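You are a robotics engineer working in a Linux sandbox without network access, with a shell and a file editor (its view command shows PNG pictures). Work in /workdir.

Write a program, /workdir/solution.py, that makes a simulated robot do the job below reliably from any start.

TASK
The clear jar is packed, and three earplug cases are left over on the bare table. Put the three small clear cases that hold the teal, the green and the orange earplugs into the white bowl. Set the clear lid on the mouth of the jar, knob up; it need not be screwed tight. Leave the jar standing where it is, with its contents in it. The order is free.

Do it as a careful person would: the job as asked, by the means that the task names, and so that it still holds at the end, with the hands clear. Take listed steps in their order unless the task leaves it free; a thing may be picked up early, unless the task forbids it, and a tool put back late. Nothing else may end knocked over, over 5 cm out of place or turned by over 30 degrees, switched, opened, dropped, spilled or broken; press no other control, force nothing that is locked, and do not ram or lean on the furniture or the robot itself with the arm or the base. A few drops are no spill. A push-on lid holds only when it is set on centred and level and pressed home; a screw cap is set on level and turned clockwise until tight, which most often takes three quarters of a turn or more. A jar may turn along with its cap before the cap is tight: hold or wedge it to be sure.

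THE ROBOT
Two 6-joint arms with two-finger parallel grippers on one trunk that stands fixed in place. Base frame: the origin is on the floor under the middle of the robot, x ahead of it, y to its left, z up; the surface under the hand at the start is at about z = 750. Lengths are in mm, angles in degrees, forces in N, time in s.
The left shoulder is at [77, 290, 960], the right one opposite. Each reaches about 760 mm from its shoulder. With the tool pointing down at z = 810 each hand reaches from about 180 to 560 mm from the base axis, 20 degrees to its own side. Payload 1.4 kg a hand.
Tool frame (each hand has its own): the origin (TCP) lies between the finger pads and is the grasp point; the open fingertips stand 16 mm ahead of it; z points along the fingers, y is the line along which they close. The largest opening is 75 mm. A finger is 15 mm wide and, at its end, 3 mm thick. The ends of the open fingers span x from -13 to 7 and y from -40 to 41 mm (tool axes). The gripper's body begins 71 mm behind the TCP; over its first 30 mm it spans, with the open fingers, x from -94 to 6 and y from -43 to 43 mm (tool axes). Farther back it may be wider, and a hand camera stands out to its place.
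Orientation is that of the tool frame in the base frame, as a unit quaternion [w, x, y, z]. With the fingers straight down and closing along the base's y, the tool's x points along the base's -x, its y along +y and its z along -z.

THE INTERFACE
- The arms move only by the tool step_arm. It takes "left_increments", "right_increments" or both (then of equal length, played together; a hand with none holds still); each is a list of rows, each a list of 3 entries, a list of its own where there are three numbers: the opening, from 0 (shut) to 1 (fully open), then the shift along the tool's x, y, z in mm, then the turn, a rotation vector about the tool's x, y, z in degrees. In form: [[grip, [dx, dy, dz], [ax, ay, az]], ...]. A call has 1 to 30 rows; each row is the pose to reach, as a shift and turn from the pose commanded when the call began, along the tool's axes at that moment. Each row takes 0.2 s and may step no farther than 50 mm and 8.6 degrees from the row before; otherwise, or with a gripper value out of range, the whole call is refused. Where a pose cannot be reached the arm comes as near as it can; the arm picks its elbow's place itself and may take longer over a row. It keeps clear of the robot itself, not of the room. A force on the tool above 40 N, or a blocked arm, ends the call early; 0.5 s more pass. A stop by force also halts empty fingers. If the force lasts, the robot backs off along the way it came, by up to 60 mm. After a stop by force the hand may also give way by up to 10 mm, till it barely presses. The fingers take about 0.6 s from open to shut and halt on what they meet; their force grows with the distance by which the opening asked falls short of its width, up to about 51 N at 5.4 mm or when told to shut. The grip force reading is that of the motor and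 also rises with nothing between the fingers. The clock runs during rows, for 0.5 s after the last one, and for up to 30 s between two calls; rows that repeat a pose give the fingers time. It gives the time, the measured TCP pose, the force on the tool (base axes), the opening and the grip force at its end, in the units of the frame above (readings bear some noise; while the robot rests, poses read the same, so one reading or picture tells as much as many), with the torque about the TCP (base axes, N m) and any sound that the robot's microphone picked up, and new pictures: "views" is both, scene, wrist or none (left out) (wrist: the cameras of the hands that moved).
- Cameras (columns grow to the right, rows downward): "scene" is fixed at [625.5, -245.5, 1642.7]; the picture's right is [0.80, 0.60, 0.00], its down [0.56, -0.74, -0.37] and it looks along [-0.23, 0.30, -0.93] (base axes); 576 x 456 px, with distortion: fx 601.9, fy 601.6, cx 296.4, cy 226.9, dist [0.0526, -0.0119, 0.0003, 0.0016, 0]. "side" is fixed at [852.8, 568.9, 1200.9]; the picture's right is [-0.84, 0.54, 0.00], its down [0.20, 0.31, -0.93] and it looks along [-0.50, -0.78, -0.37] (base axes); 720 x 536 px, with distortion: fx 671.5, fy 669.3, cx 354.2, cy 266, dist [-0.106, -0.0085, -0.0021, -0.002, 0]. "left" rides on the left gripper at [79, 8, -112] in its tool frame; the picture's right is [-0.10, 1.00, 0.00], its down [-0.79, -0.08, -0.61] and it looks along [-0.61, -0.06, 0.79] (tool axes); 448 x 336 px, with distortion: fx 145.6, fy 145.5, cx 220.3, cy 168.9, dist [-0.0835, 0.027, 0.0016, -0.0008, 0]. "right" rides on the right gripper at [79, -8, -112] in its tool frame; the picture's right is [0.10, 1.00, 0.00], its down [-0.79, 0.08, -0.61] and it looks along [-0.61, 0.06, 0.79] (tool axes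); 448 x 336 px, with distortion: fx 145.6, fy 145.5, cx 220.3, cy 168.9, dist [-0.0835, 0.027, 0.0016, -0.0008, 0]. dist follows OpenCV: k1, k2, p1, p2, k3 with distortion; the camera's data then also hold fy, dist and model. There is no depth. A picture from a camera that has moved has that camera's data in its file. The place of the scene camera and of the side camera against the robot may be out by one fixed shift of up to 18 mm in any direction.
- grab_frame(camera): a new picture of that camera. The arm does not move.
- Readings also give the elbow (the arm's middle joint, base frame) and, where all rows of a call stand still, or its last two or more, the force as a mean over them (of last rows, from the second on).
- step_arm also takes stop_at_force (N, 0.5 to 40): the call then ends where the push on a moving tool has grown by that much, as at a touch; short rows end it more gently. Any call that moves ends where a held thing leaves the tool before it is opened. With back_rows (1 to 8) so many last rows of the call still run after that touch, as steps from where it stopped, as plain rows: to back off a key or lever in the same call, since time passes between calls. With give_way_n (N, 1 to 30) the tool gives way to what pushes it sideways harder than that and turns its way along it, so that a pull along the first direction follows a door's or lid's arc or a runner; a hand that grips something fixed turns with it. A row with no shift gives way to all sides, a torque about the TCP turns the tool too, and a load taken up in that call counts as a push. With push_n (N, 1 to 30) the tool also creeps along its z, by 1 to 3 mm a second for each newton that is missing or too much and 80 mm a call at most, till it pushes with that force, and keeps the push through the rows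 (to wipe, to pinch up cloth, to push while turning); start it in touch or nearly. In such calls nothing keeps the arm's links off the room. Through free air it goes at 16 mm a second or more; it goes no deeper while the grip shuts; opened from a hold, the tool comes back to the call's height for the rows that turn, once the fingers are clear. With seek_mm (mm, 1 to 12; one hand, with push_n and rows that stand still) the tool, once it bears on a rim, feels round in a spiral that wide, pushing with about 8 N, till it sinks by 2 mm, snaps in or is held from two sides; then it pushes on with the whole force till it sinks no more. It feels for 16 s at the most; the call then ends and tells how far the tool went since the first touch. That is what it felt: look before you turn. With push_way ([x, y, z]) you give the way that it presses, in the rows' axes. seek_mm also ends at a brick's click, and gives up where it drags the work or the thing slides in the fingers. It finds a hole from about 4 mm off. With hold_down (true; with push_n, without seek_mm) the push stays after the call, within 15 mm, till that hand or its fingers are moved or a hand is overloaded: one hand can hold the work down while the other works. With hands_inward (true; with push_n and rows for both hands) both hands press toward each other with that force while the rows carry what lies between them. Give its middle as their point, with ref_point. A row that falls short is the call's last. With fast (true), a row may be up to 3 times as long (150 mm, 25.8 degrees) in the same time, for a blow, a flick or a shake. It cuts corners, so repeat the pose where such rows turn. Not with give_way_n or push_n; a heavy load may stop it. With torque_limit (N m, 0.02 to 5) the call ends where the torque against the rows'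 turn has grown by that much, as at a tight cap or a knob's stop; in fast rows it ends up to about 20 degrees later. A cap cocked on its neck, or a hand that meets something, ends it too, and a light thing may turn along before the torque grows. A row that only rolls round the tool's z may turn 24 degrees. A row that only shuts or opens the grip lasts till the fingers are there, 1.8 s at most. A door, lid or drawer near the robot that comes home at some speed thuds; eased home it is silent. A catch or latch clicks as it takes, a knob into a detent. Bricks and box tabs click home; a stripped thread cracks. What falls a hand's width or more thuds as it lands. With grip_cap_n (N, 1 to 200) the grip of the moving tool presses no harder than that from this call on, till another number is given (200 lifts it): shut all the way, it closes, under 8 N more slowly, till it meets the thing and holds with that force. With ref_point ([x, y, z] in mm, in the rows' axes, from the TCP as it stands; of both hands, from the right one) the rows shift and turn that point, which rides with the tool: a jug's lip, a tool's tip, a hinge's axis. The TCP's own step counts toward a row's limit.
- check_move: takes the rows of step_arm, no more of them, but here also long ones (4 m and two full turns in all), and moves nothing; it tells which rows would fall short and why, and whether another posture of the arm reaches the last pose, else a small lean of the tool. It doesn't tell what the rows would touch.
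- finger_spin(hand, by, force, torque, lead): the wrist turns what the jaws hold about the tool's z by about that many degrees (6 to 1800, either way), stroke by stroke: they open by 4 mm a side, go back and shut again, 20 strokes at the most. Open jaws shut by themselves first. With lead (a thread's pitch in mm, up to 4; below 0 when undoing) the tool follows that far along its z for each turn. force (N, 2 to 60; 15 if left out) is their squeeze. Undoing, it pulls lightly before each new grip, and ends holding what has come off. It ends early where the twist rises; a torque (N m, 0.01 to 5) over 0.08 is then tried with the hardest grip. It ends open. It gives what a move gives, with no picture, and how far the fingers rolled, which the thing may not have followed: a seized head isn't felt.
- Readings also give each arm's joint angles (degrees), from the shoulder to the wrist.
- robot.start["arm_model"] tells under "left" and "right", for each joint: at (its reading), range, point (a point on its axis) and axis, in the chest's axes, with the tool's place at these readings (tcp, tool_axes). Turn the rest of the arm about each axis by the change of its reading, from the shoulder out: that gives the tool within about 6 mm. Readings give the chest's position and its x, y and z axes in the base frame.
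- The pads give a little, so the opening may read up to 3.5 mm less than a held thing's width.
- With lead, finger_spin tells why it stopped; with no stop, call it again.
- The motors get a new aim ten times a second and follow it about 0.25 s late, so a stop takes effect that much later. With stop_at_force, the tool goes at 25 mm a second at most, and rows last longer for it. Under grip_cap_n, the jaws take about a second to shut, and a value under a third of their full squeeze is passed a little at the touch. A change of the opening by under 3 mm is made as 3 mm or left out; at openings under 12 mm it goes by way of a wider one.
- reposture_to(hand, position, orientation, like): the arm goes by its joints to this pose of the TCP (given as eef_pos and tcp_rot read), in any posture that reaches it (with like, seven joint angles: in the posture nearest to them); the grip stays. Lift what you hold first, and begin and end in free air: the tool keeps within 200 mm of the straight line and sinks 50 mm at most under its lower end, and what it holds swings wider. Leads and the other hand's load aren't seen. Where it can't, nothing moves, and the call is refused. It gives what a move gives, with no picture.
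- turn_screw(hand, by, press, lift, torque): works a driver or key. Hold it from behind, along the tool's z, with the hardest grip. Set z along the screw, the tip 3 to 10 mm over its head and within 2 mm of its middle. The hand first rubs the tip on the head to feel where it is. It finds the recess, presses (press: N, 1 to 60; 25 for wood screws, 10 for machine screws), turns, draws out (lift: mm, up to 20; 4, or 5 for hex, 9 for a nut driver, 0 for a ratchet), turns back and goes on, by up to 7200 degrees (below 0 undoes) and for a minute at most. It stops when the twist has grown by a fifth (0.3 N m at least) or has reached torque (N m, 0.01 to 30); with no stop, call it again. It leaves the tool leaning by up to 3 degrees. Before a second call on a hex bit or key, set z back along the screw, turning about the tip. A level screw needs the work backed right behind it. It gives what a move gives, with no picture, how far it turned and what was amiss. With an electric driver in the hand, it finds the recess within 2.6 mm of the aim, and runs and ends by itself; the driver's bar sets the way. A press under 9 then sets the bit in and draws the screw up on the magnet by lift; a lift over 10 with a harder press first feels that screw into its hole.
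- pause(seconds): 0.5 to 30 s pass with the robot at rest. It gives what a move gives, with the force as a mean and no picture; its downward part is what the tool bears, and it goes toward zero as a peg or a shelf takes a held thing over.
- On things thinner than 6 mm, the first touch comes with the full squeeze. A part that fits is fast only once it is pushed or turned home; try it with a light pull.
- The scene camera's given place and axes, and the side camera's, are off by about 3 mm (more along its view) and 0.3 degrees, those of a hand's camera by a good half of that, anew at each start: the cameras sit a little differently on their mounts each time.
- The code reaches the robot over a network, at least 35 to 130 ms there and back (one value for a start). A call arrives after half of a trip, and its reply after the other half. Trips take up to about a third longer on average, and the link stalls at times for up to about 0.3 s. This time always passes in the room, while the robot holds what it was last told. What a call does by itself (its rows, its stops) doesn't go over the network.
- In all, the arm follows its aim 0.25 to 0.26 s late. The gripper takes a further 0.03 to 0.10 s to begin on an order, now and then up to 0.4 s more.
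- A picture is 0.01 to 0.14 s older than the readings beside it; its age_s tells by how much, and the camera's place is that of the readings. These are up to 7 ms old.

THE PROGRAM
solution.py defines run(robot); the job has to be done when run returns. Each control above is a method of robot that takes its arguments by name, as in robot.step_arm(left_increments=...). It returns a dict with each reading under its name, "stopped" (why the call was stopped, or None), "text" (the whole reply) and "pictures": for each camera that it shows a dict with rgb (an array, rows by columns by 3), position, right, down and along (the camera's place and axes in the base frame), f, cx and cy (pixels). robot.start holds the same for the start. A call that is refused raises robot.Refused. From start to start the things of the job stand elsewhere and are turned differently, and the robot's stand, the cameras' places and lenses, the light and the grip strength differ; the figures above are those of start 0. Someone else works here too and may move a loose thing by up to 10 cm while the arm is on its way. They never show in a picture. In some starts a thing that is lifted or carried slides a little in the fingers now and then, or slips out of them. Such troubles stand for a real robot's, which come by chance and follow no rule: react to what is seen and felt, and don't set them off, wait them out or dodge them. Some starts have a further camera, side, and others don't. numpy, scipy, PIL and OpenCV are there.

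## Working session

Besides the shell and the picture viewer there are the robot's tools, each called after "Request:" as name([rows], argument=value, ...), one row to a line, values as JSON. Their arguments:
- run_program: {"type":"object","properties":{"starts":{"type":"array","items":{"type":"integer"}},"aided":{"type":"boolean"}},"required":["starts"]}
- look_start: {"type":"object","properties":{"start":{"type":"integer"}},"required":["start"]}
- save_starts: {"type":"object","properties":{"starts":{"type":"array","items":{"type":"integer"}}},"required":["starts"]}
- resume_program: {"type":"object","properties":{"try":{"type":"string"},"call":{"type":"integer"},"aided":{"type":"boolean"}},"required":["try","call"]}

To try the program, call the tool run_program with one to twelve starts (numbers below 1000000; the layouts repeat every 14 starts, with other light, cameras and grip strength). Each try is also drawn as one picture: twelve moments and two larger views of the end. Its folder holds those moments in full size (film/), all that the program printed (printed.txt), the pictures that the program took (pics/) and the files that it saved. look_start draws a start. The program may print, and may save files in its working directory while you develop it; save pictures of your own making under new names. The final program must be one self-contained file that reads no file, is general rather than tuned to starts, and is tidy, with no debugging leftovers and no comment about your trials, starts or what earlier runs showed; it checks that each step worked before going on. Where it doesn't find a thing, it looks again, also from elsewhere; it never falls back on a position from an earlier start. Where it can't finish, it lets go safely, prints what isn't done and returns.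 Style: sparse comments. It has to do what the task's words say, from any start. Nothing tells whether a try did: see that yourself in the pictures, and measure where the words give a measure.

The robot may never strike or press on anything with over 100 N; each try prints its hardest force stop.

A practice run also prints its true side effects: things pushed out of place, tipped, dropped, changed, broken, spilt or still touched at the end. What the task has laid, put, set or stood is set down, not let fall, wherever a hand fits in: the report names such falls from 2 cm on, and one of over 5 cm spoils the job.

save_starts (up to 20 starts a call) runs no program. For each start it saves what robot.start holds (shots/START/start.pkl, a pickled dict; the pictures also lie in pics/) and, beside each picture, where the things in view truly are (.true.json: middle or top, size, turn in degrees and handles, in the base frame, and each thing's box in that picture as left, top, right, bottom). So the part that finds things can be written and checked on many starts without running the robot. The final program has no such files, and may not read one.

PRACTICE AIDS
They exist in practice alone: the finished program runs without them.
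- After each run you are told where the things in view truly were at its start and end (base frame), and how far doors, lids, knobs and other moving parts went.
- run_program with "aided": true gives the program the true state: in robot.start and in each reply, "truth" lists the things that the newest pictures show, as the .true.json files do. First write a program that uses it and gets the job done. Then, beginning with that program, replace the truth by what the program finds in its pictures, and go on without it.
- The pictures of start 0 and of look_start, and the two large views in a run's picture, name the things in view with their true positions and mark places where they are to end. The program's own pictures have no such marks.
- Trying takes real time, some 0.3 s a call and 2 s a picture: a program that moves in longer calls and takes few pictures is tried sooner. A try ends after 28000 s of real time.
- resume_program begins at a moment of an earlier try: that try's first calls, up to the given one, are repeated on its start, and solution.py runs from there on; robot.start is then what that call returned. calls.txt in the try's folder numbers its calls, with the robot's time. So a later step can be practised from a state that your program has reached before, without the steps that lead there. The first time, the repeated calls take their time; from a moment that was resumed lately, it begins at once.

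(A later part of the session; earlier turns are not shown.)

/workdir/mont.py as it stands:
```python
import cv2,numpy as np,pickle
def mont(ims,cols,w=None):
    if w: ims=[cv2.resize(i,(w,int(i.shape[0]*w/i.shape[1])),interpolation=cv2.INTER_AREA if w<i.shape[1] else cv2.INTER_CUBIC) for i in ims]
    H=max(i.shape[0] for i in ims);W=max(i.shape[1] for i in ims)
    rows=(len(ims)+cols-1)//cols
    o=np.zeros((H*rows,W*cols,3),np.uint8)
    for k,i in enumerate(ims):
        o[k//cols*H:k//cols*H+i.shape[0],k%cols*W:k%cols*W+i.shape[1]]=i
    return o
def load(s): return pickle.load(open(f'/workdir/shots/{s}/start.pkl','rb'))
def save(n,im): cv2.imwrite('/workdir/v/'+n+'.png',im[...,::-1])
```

View /workdir/v/a.png

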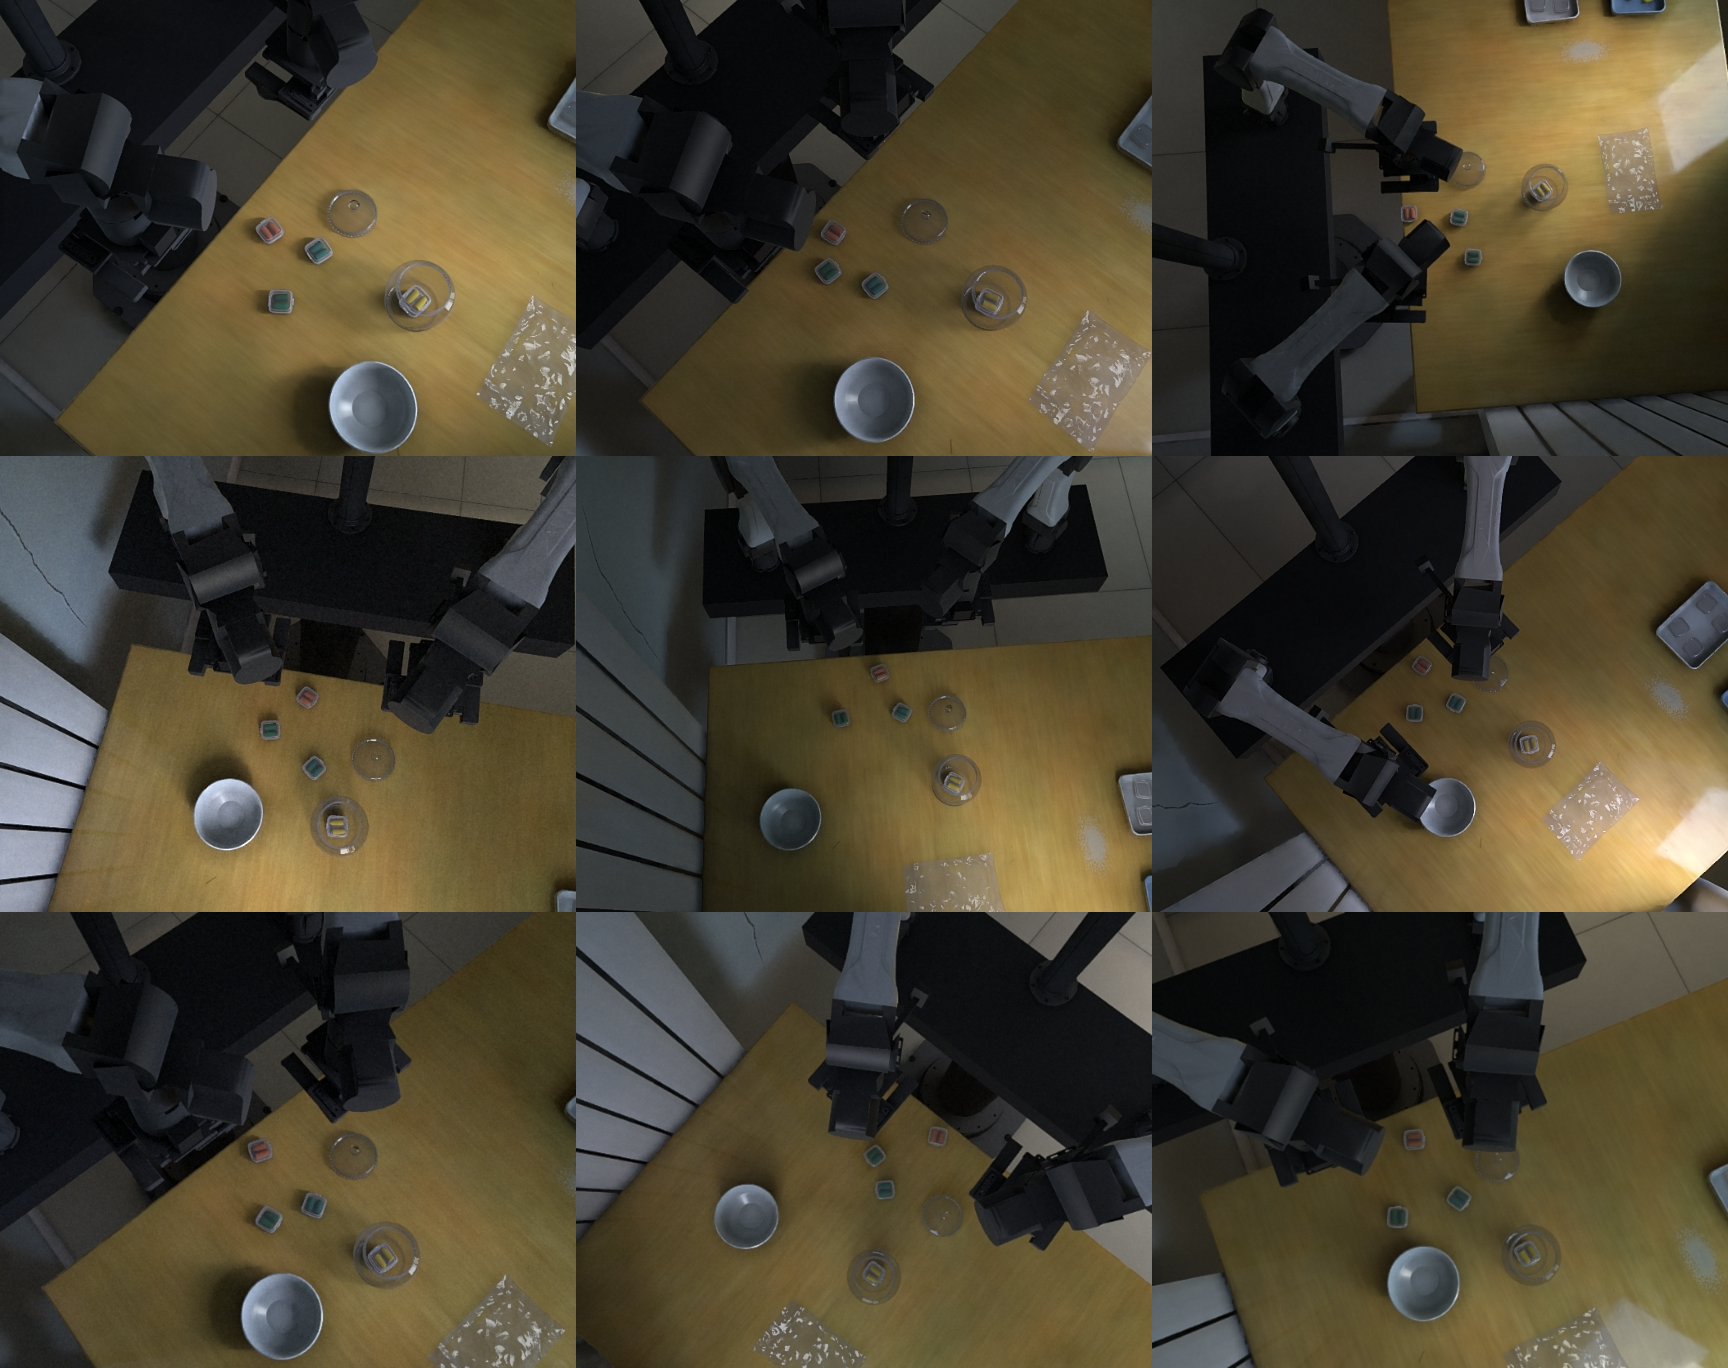

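View /workdir/v/b.png

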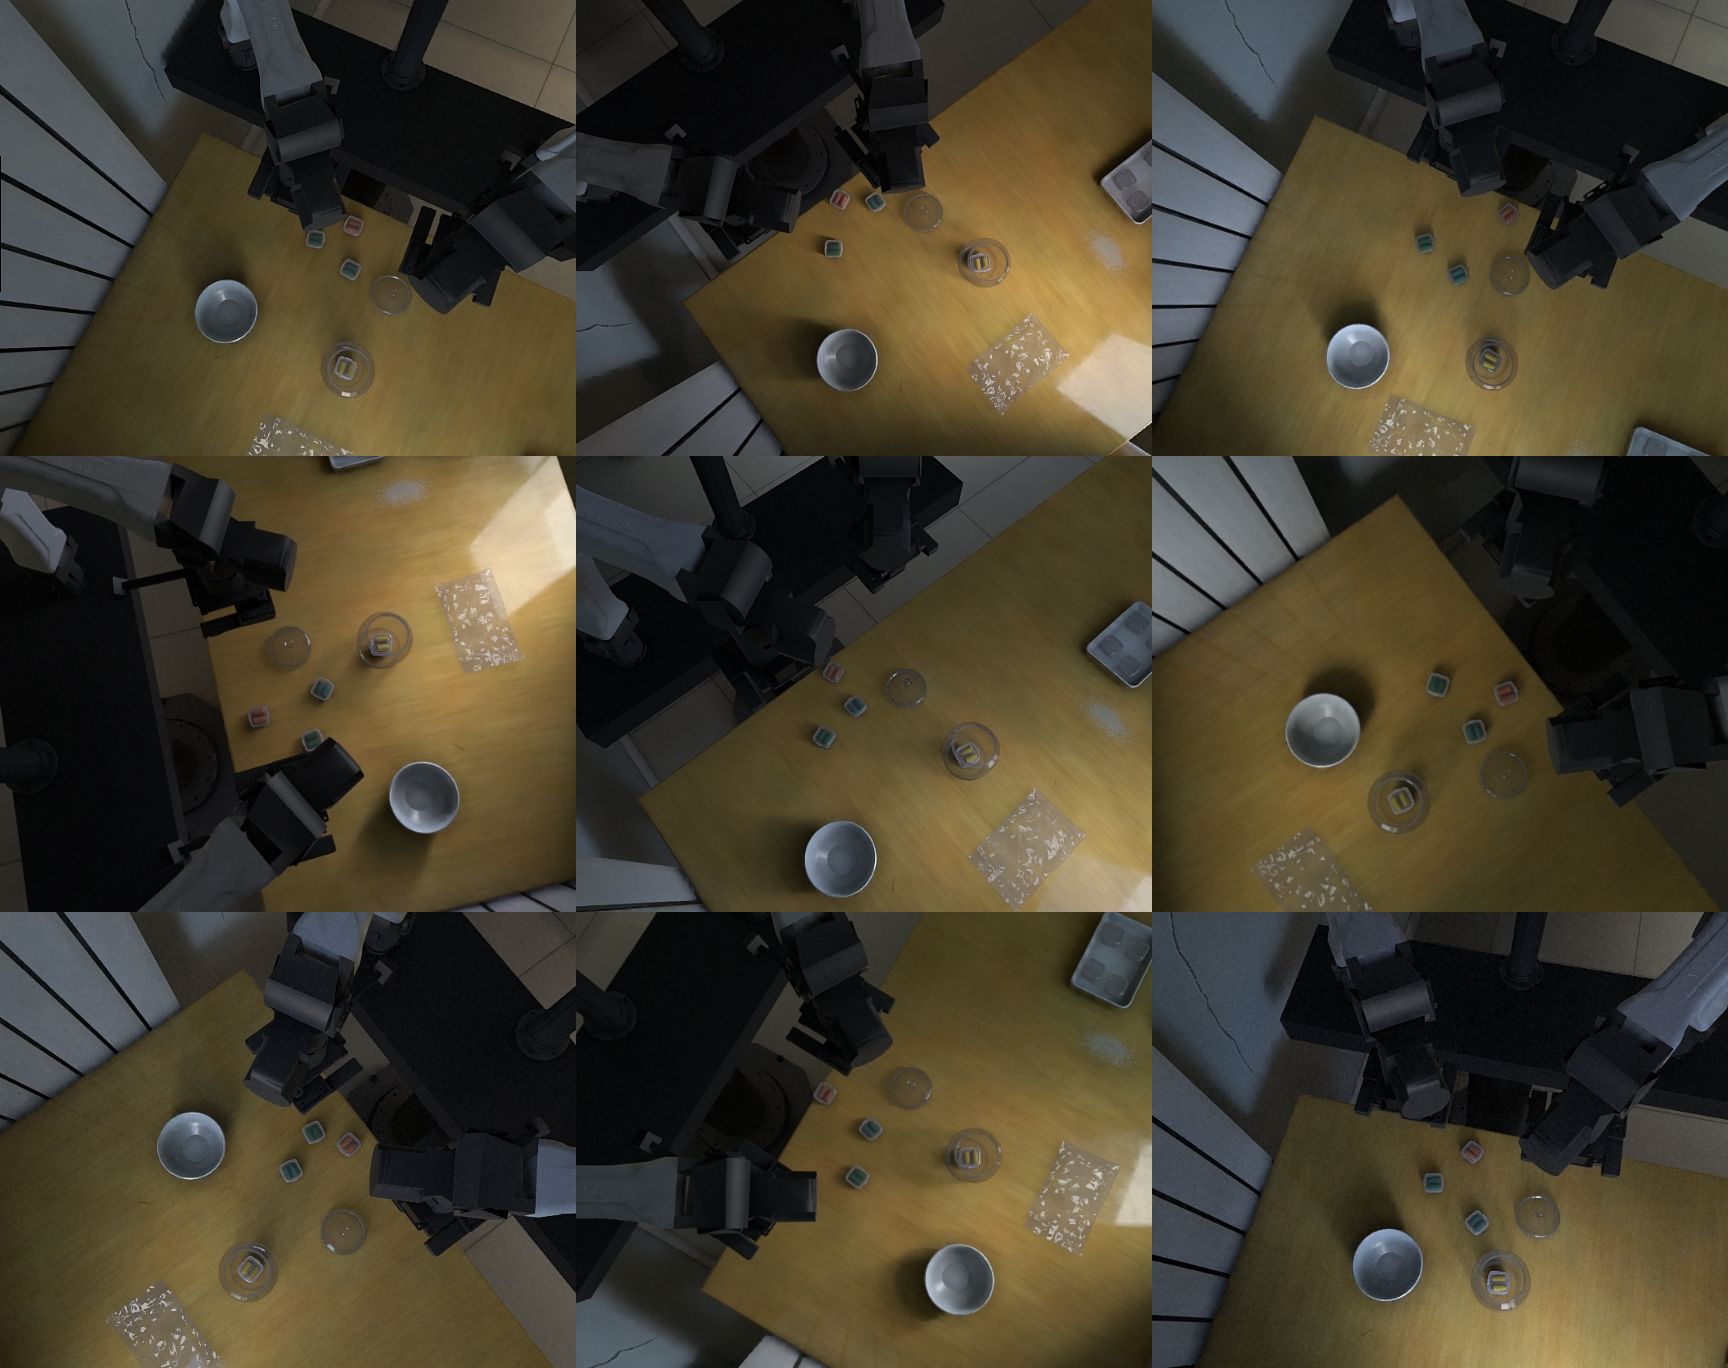

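```bash
cd /workdir; cat > crops.py <<'E'
from mont import *
import json,sys
def crops(cam,name,starts,pad=10,size=400):
    out=[]
    for s in starts:
        d=load(s)
        if cam not in d['pictures']: continue
        im=d['pictures'][cam]['rgb']
        for t in json.load(open(f'shots/{s}/pics/000_{cam}.true.json'))['things']:
            if t['name']==name:
                l,tp,r,b=t['box']; c=((l+r)//2,(tp+b)//2); h=max(r-l,b-tp)//2+pad
                cr=cv2.getRectSubPix(im,(2*h,2*h),c)
                cr=np.clip(cr*(200/np.percentile(cr,98)),0,255).astype(np.uint8)
                out.append(cv2.resize(cr,(size,size),interpolation=cv2.INTER_CUBIC))
    return out
if __name__=='__main__':
    save('a',mont(crops('side','knobbed jar',range(20))[:12],4))
    save('b',mont(crops('side','jar lid',range(20))[:12],4))
E
python3 crops.py
```

```text
(no output)
```

View /workdir/v/a.png

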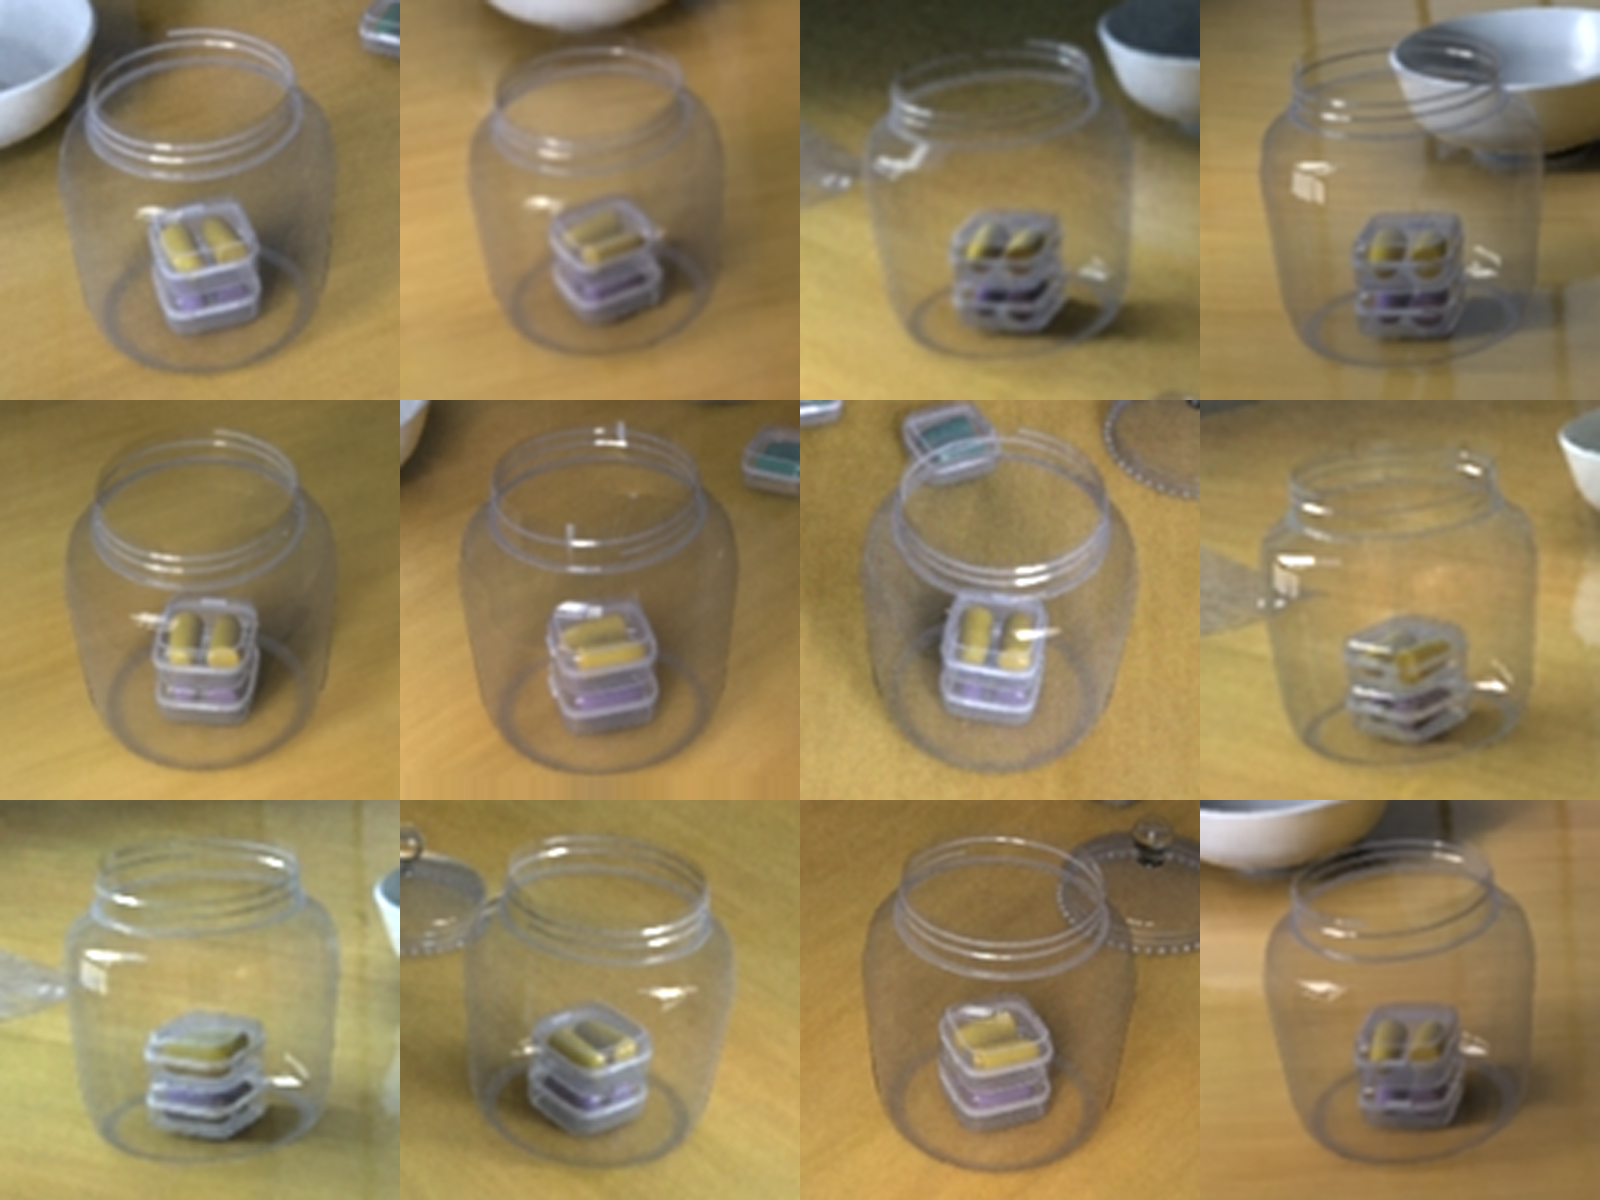

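View /workdir/v/b.png

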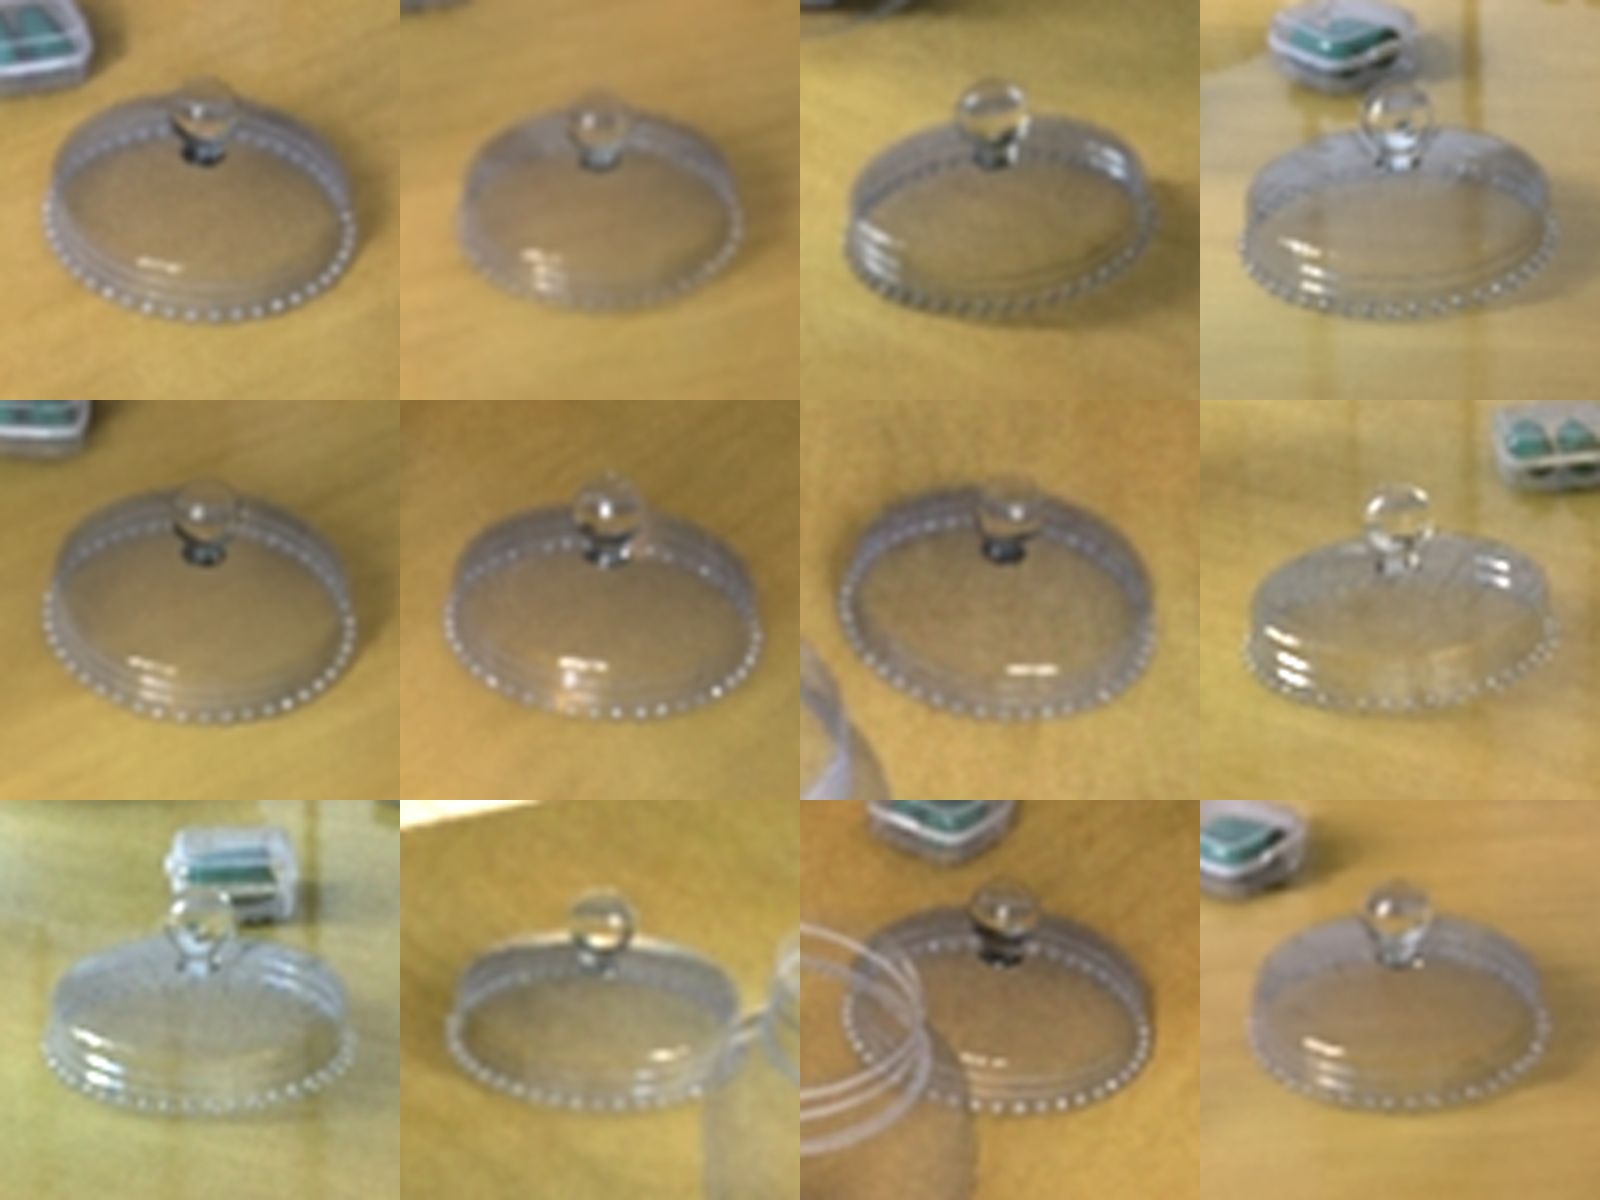

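```bash
cd /workdir; python3 -c "
from crops import *
save('a',mont(crops('scene','knobbed jar',range(20),size=260)[:12]+crops('scene','jar lid',range(20),size=260)[:12]+crops('scene','earplug case',range(20),size=260)[:12],6))
d=load(0);e=load(5)
save('b',mont([x['pictures'][c]['rgb'] for x in (d,e) for c in ('left','right')],2,896))
"
```

```text
Traceback (most recent call last):
  File "<string>", line 3, in <module>
    save('a',mont(crops('scene','knobbed jar',range(20),size=260)[:12]+crops('scene','jar lid',range(20),size=260)[:12]+crops('scene','earplug case',range(20),size=260)[:12],6))
                                                                                                                        ~~~~~^^^^^^^^^^^^^^^^^^^^^^^^^^^^^^^^^^^^^^^^^^^
  File "/workdir/crops.py", line 11, in crops
    l,tp,r,b=t['box']; c=((l+r)//2,(tp+b)//2); h=max(r-l,b-tp)//2+pad
             ~^^^^^^^
KeyError: 'box'
```

View /workdir/v/a.png

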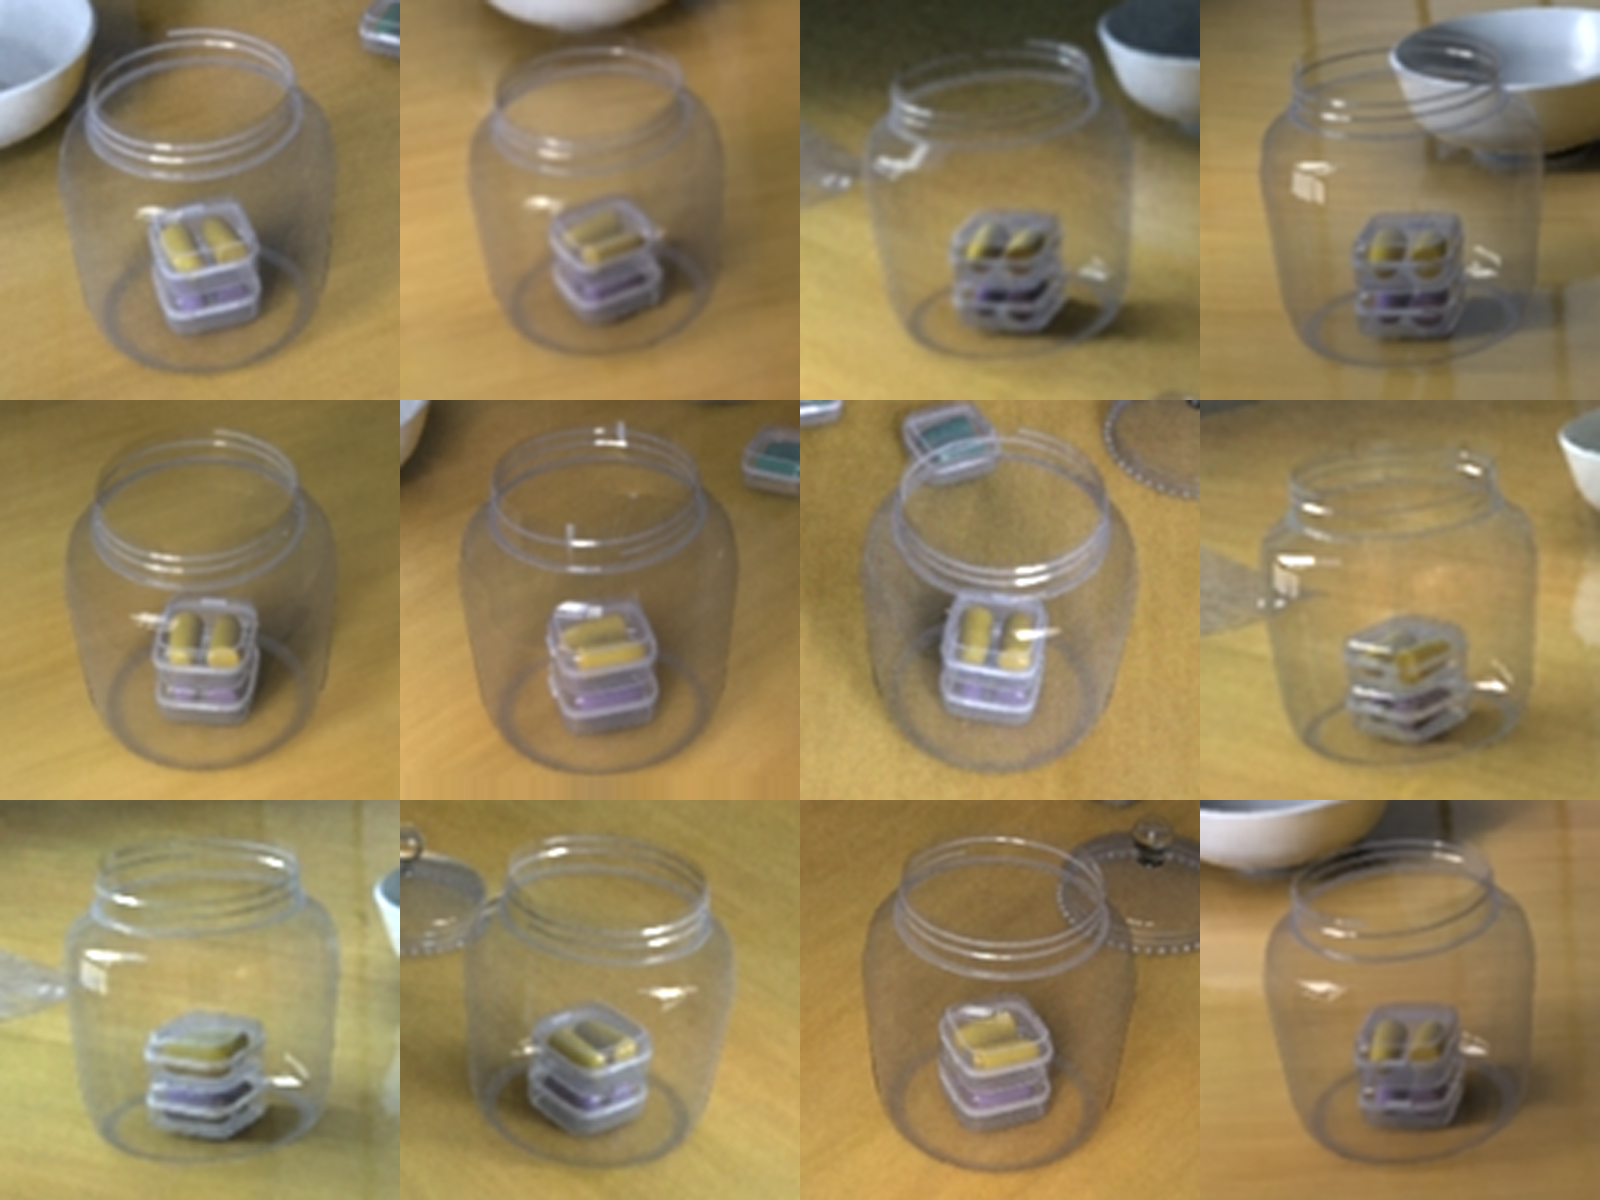

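View /workdir/v/b.png

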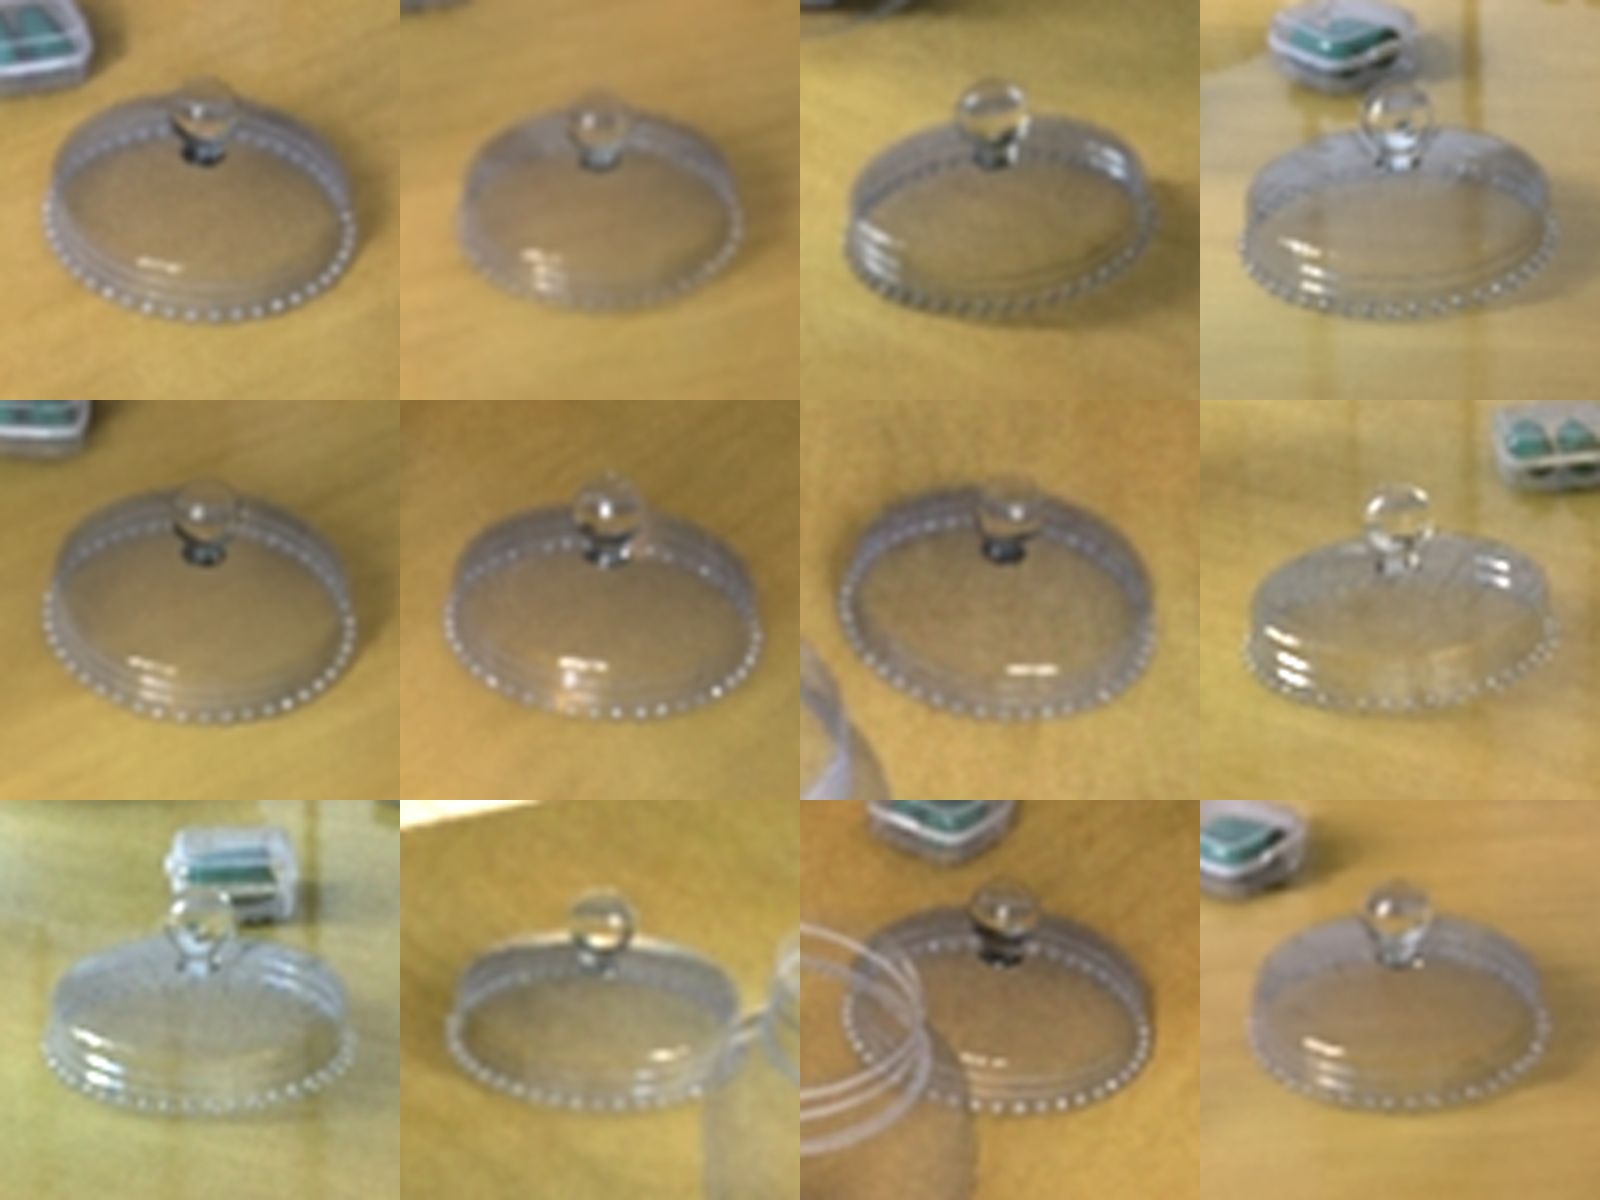

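```bash
cd /workdir; sed -i "s/if t\['name'\]==name:/if t['name']==name and 'box' in t:/" crops.py; python3 -c "
from crops import *
save('a',mont(crops('scene','knobbed jar',range(20),size=220)[:12]+crops('scene','jar lid',range(20),size=220)[:12]+crops('scene','earplug case',range(20),size=220)[:12],6))
d=load(0);e=load(5)
save('b',mont([x['pictures'][c]['rgb'] for x in (d,e) for c in ('left','right')],2,750))
" && echo ok
```

```text
ok
```

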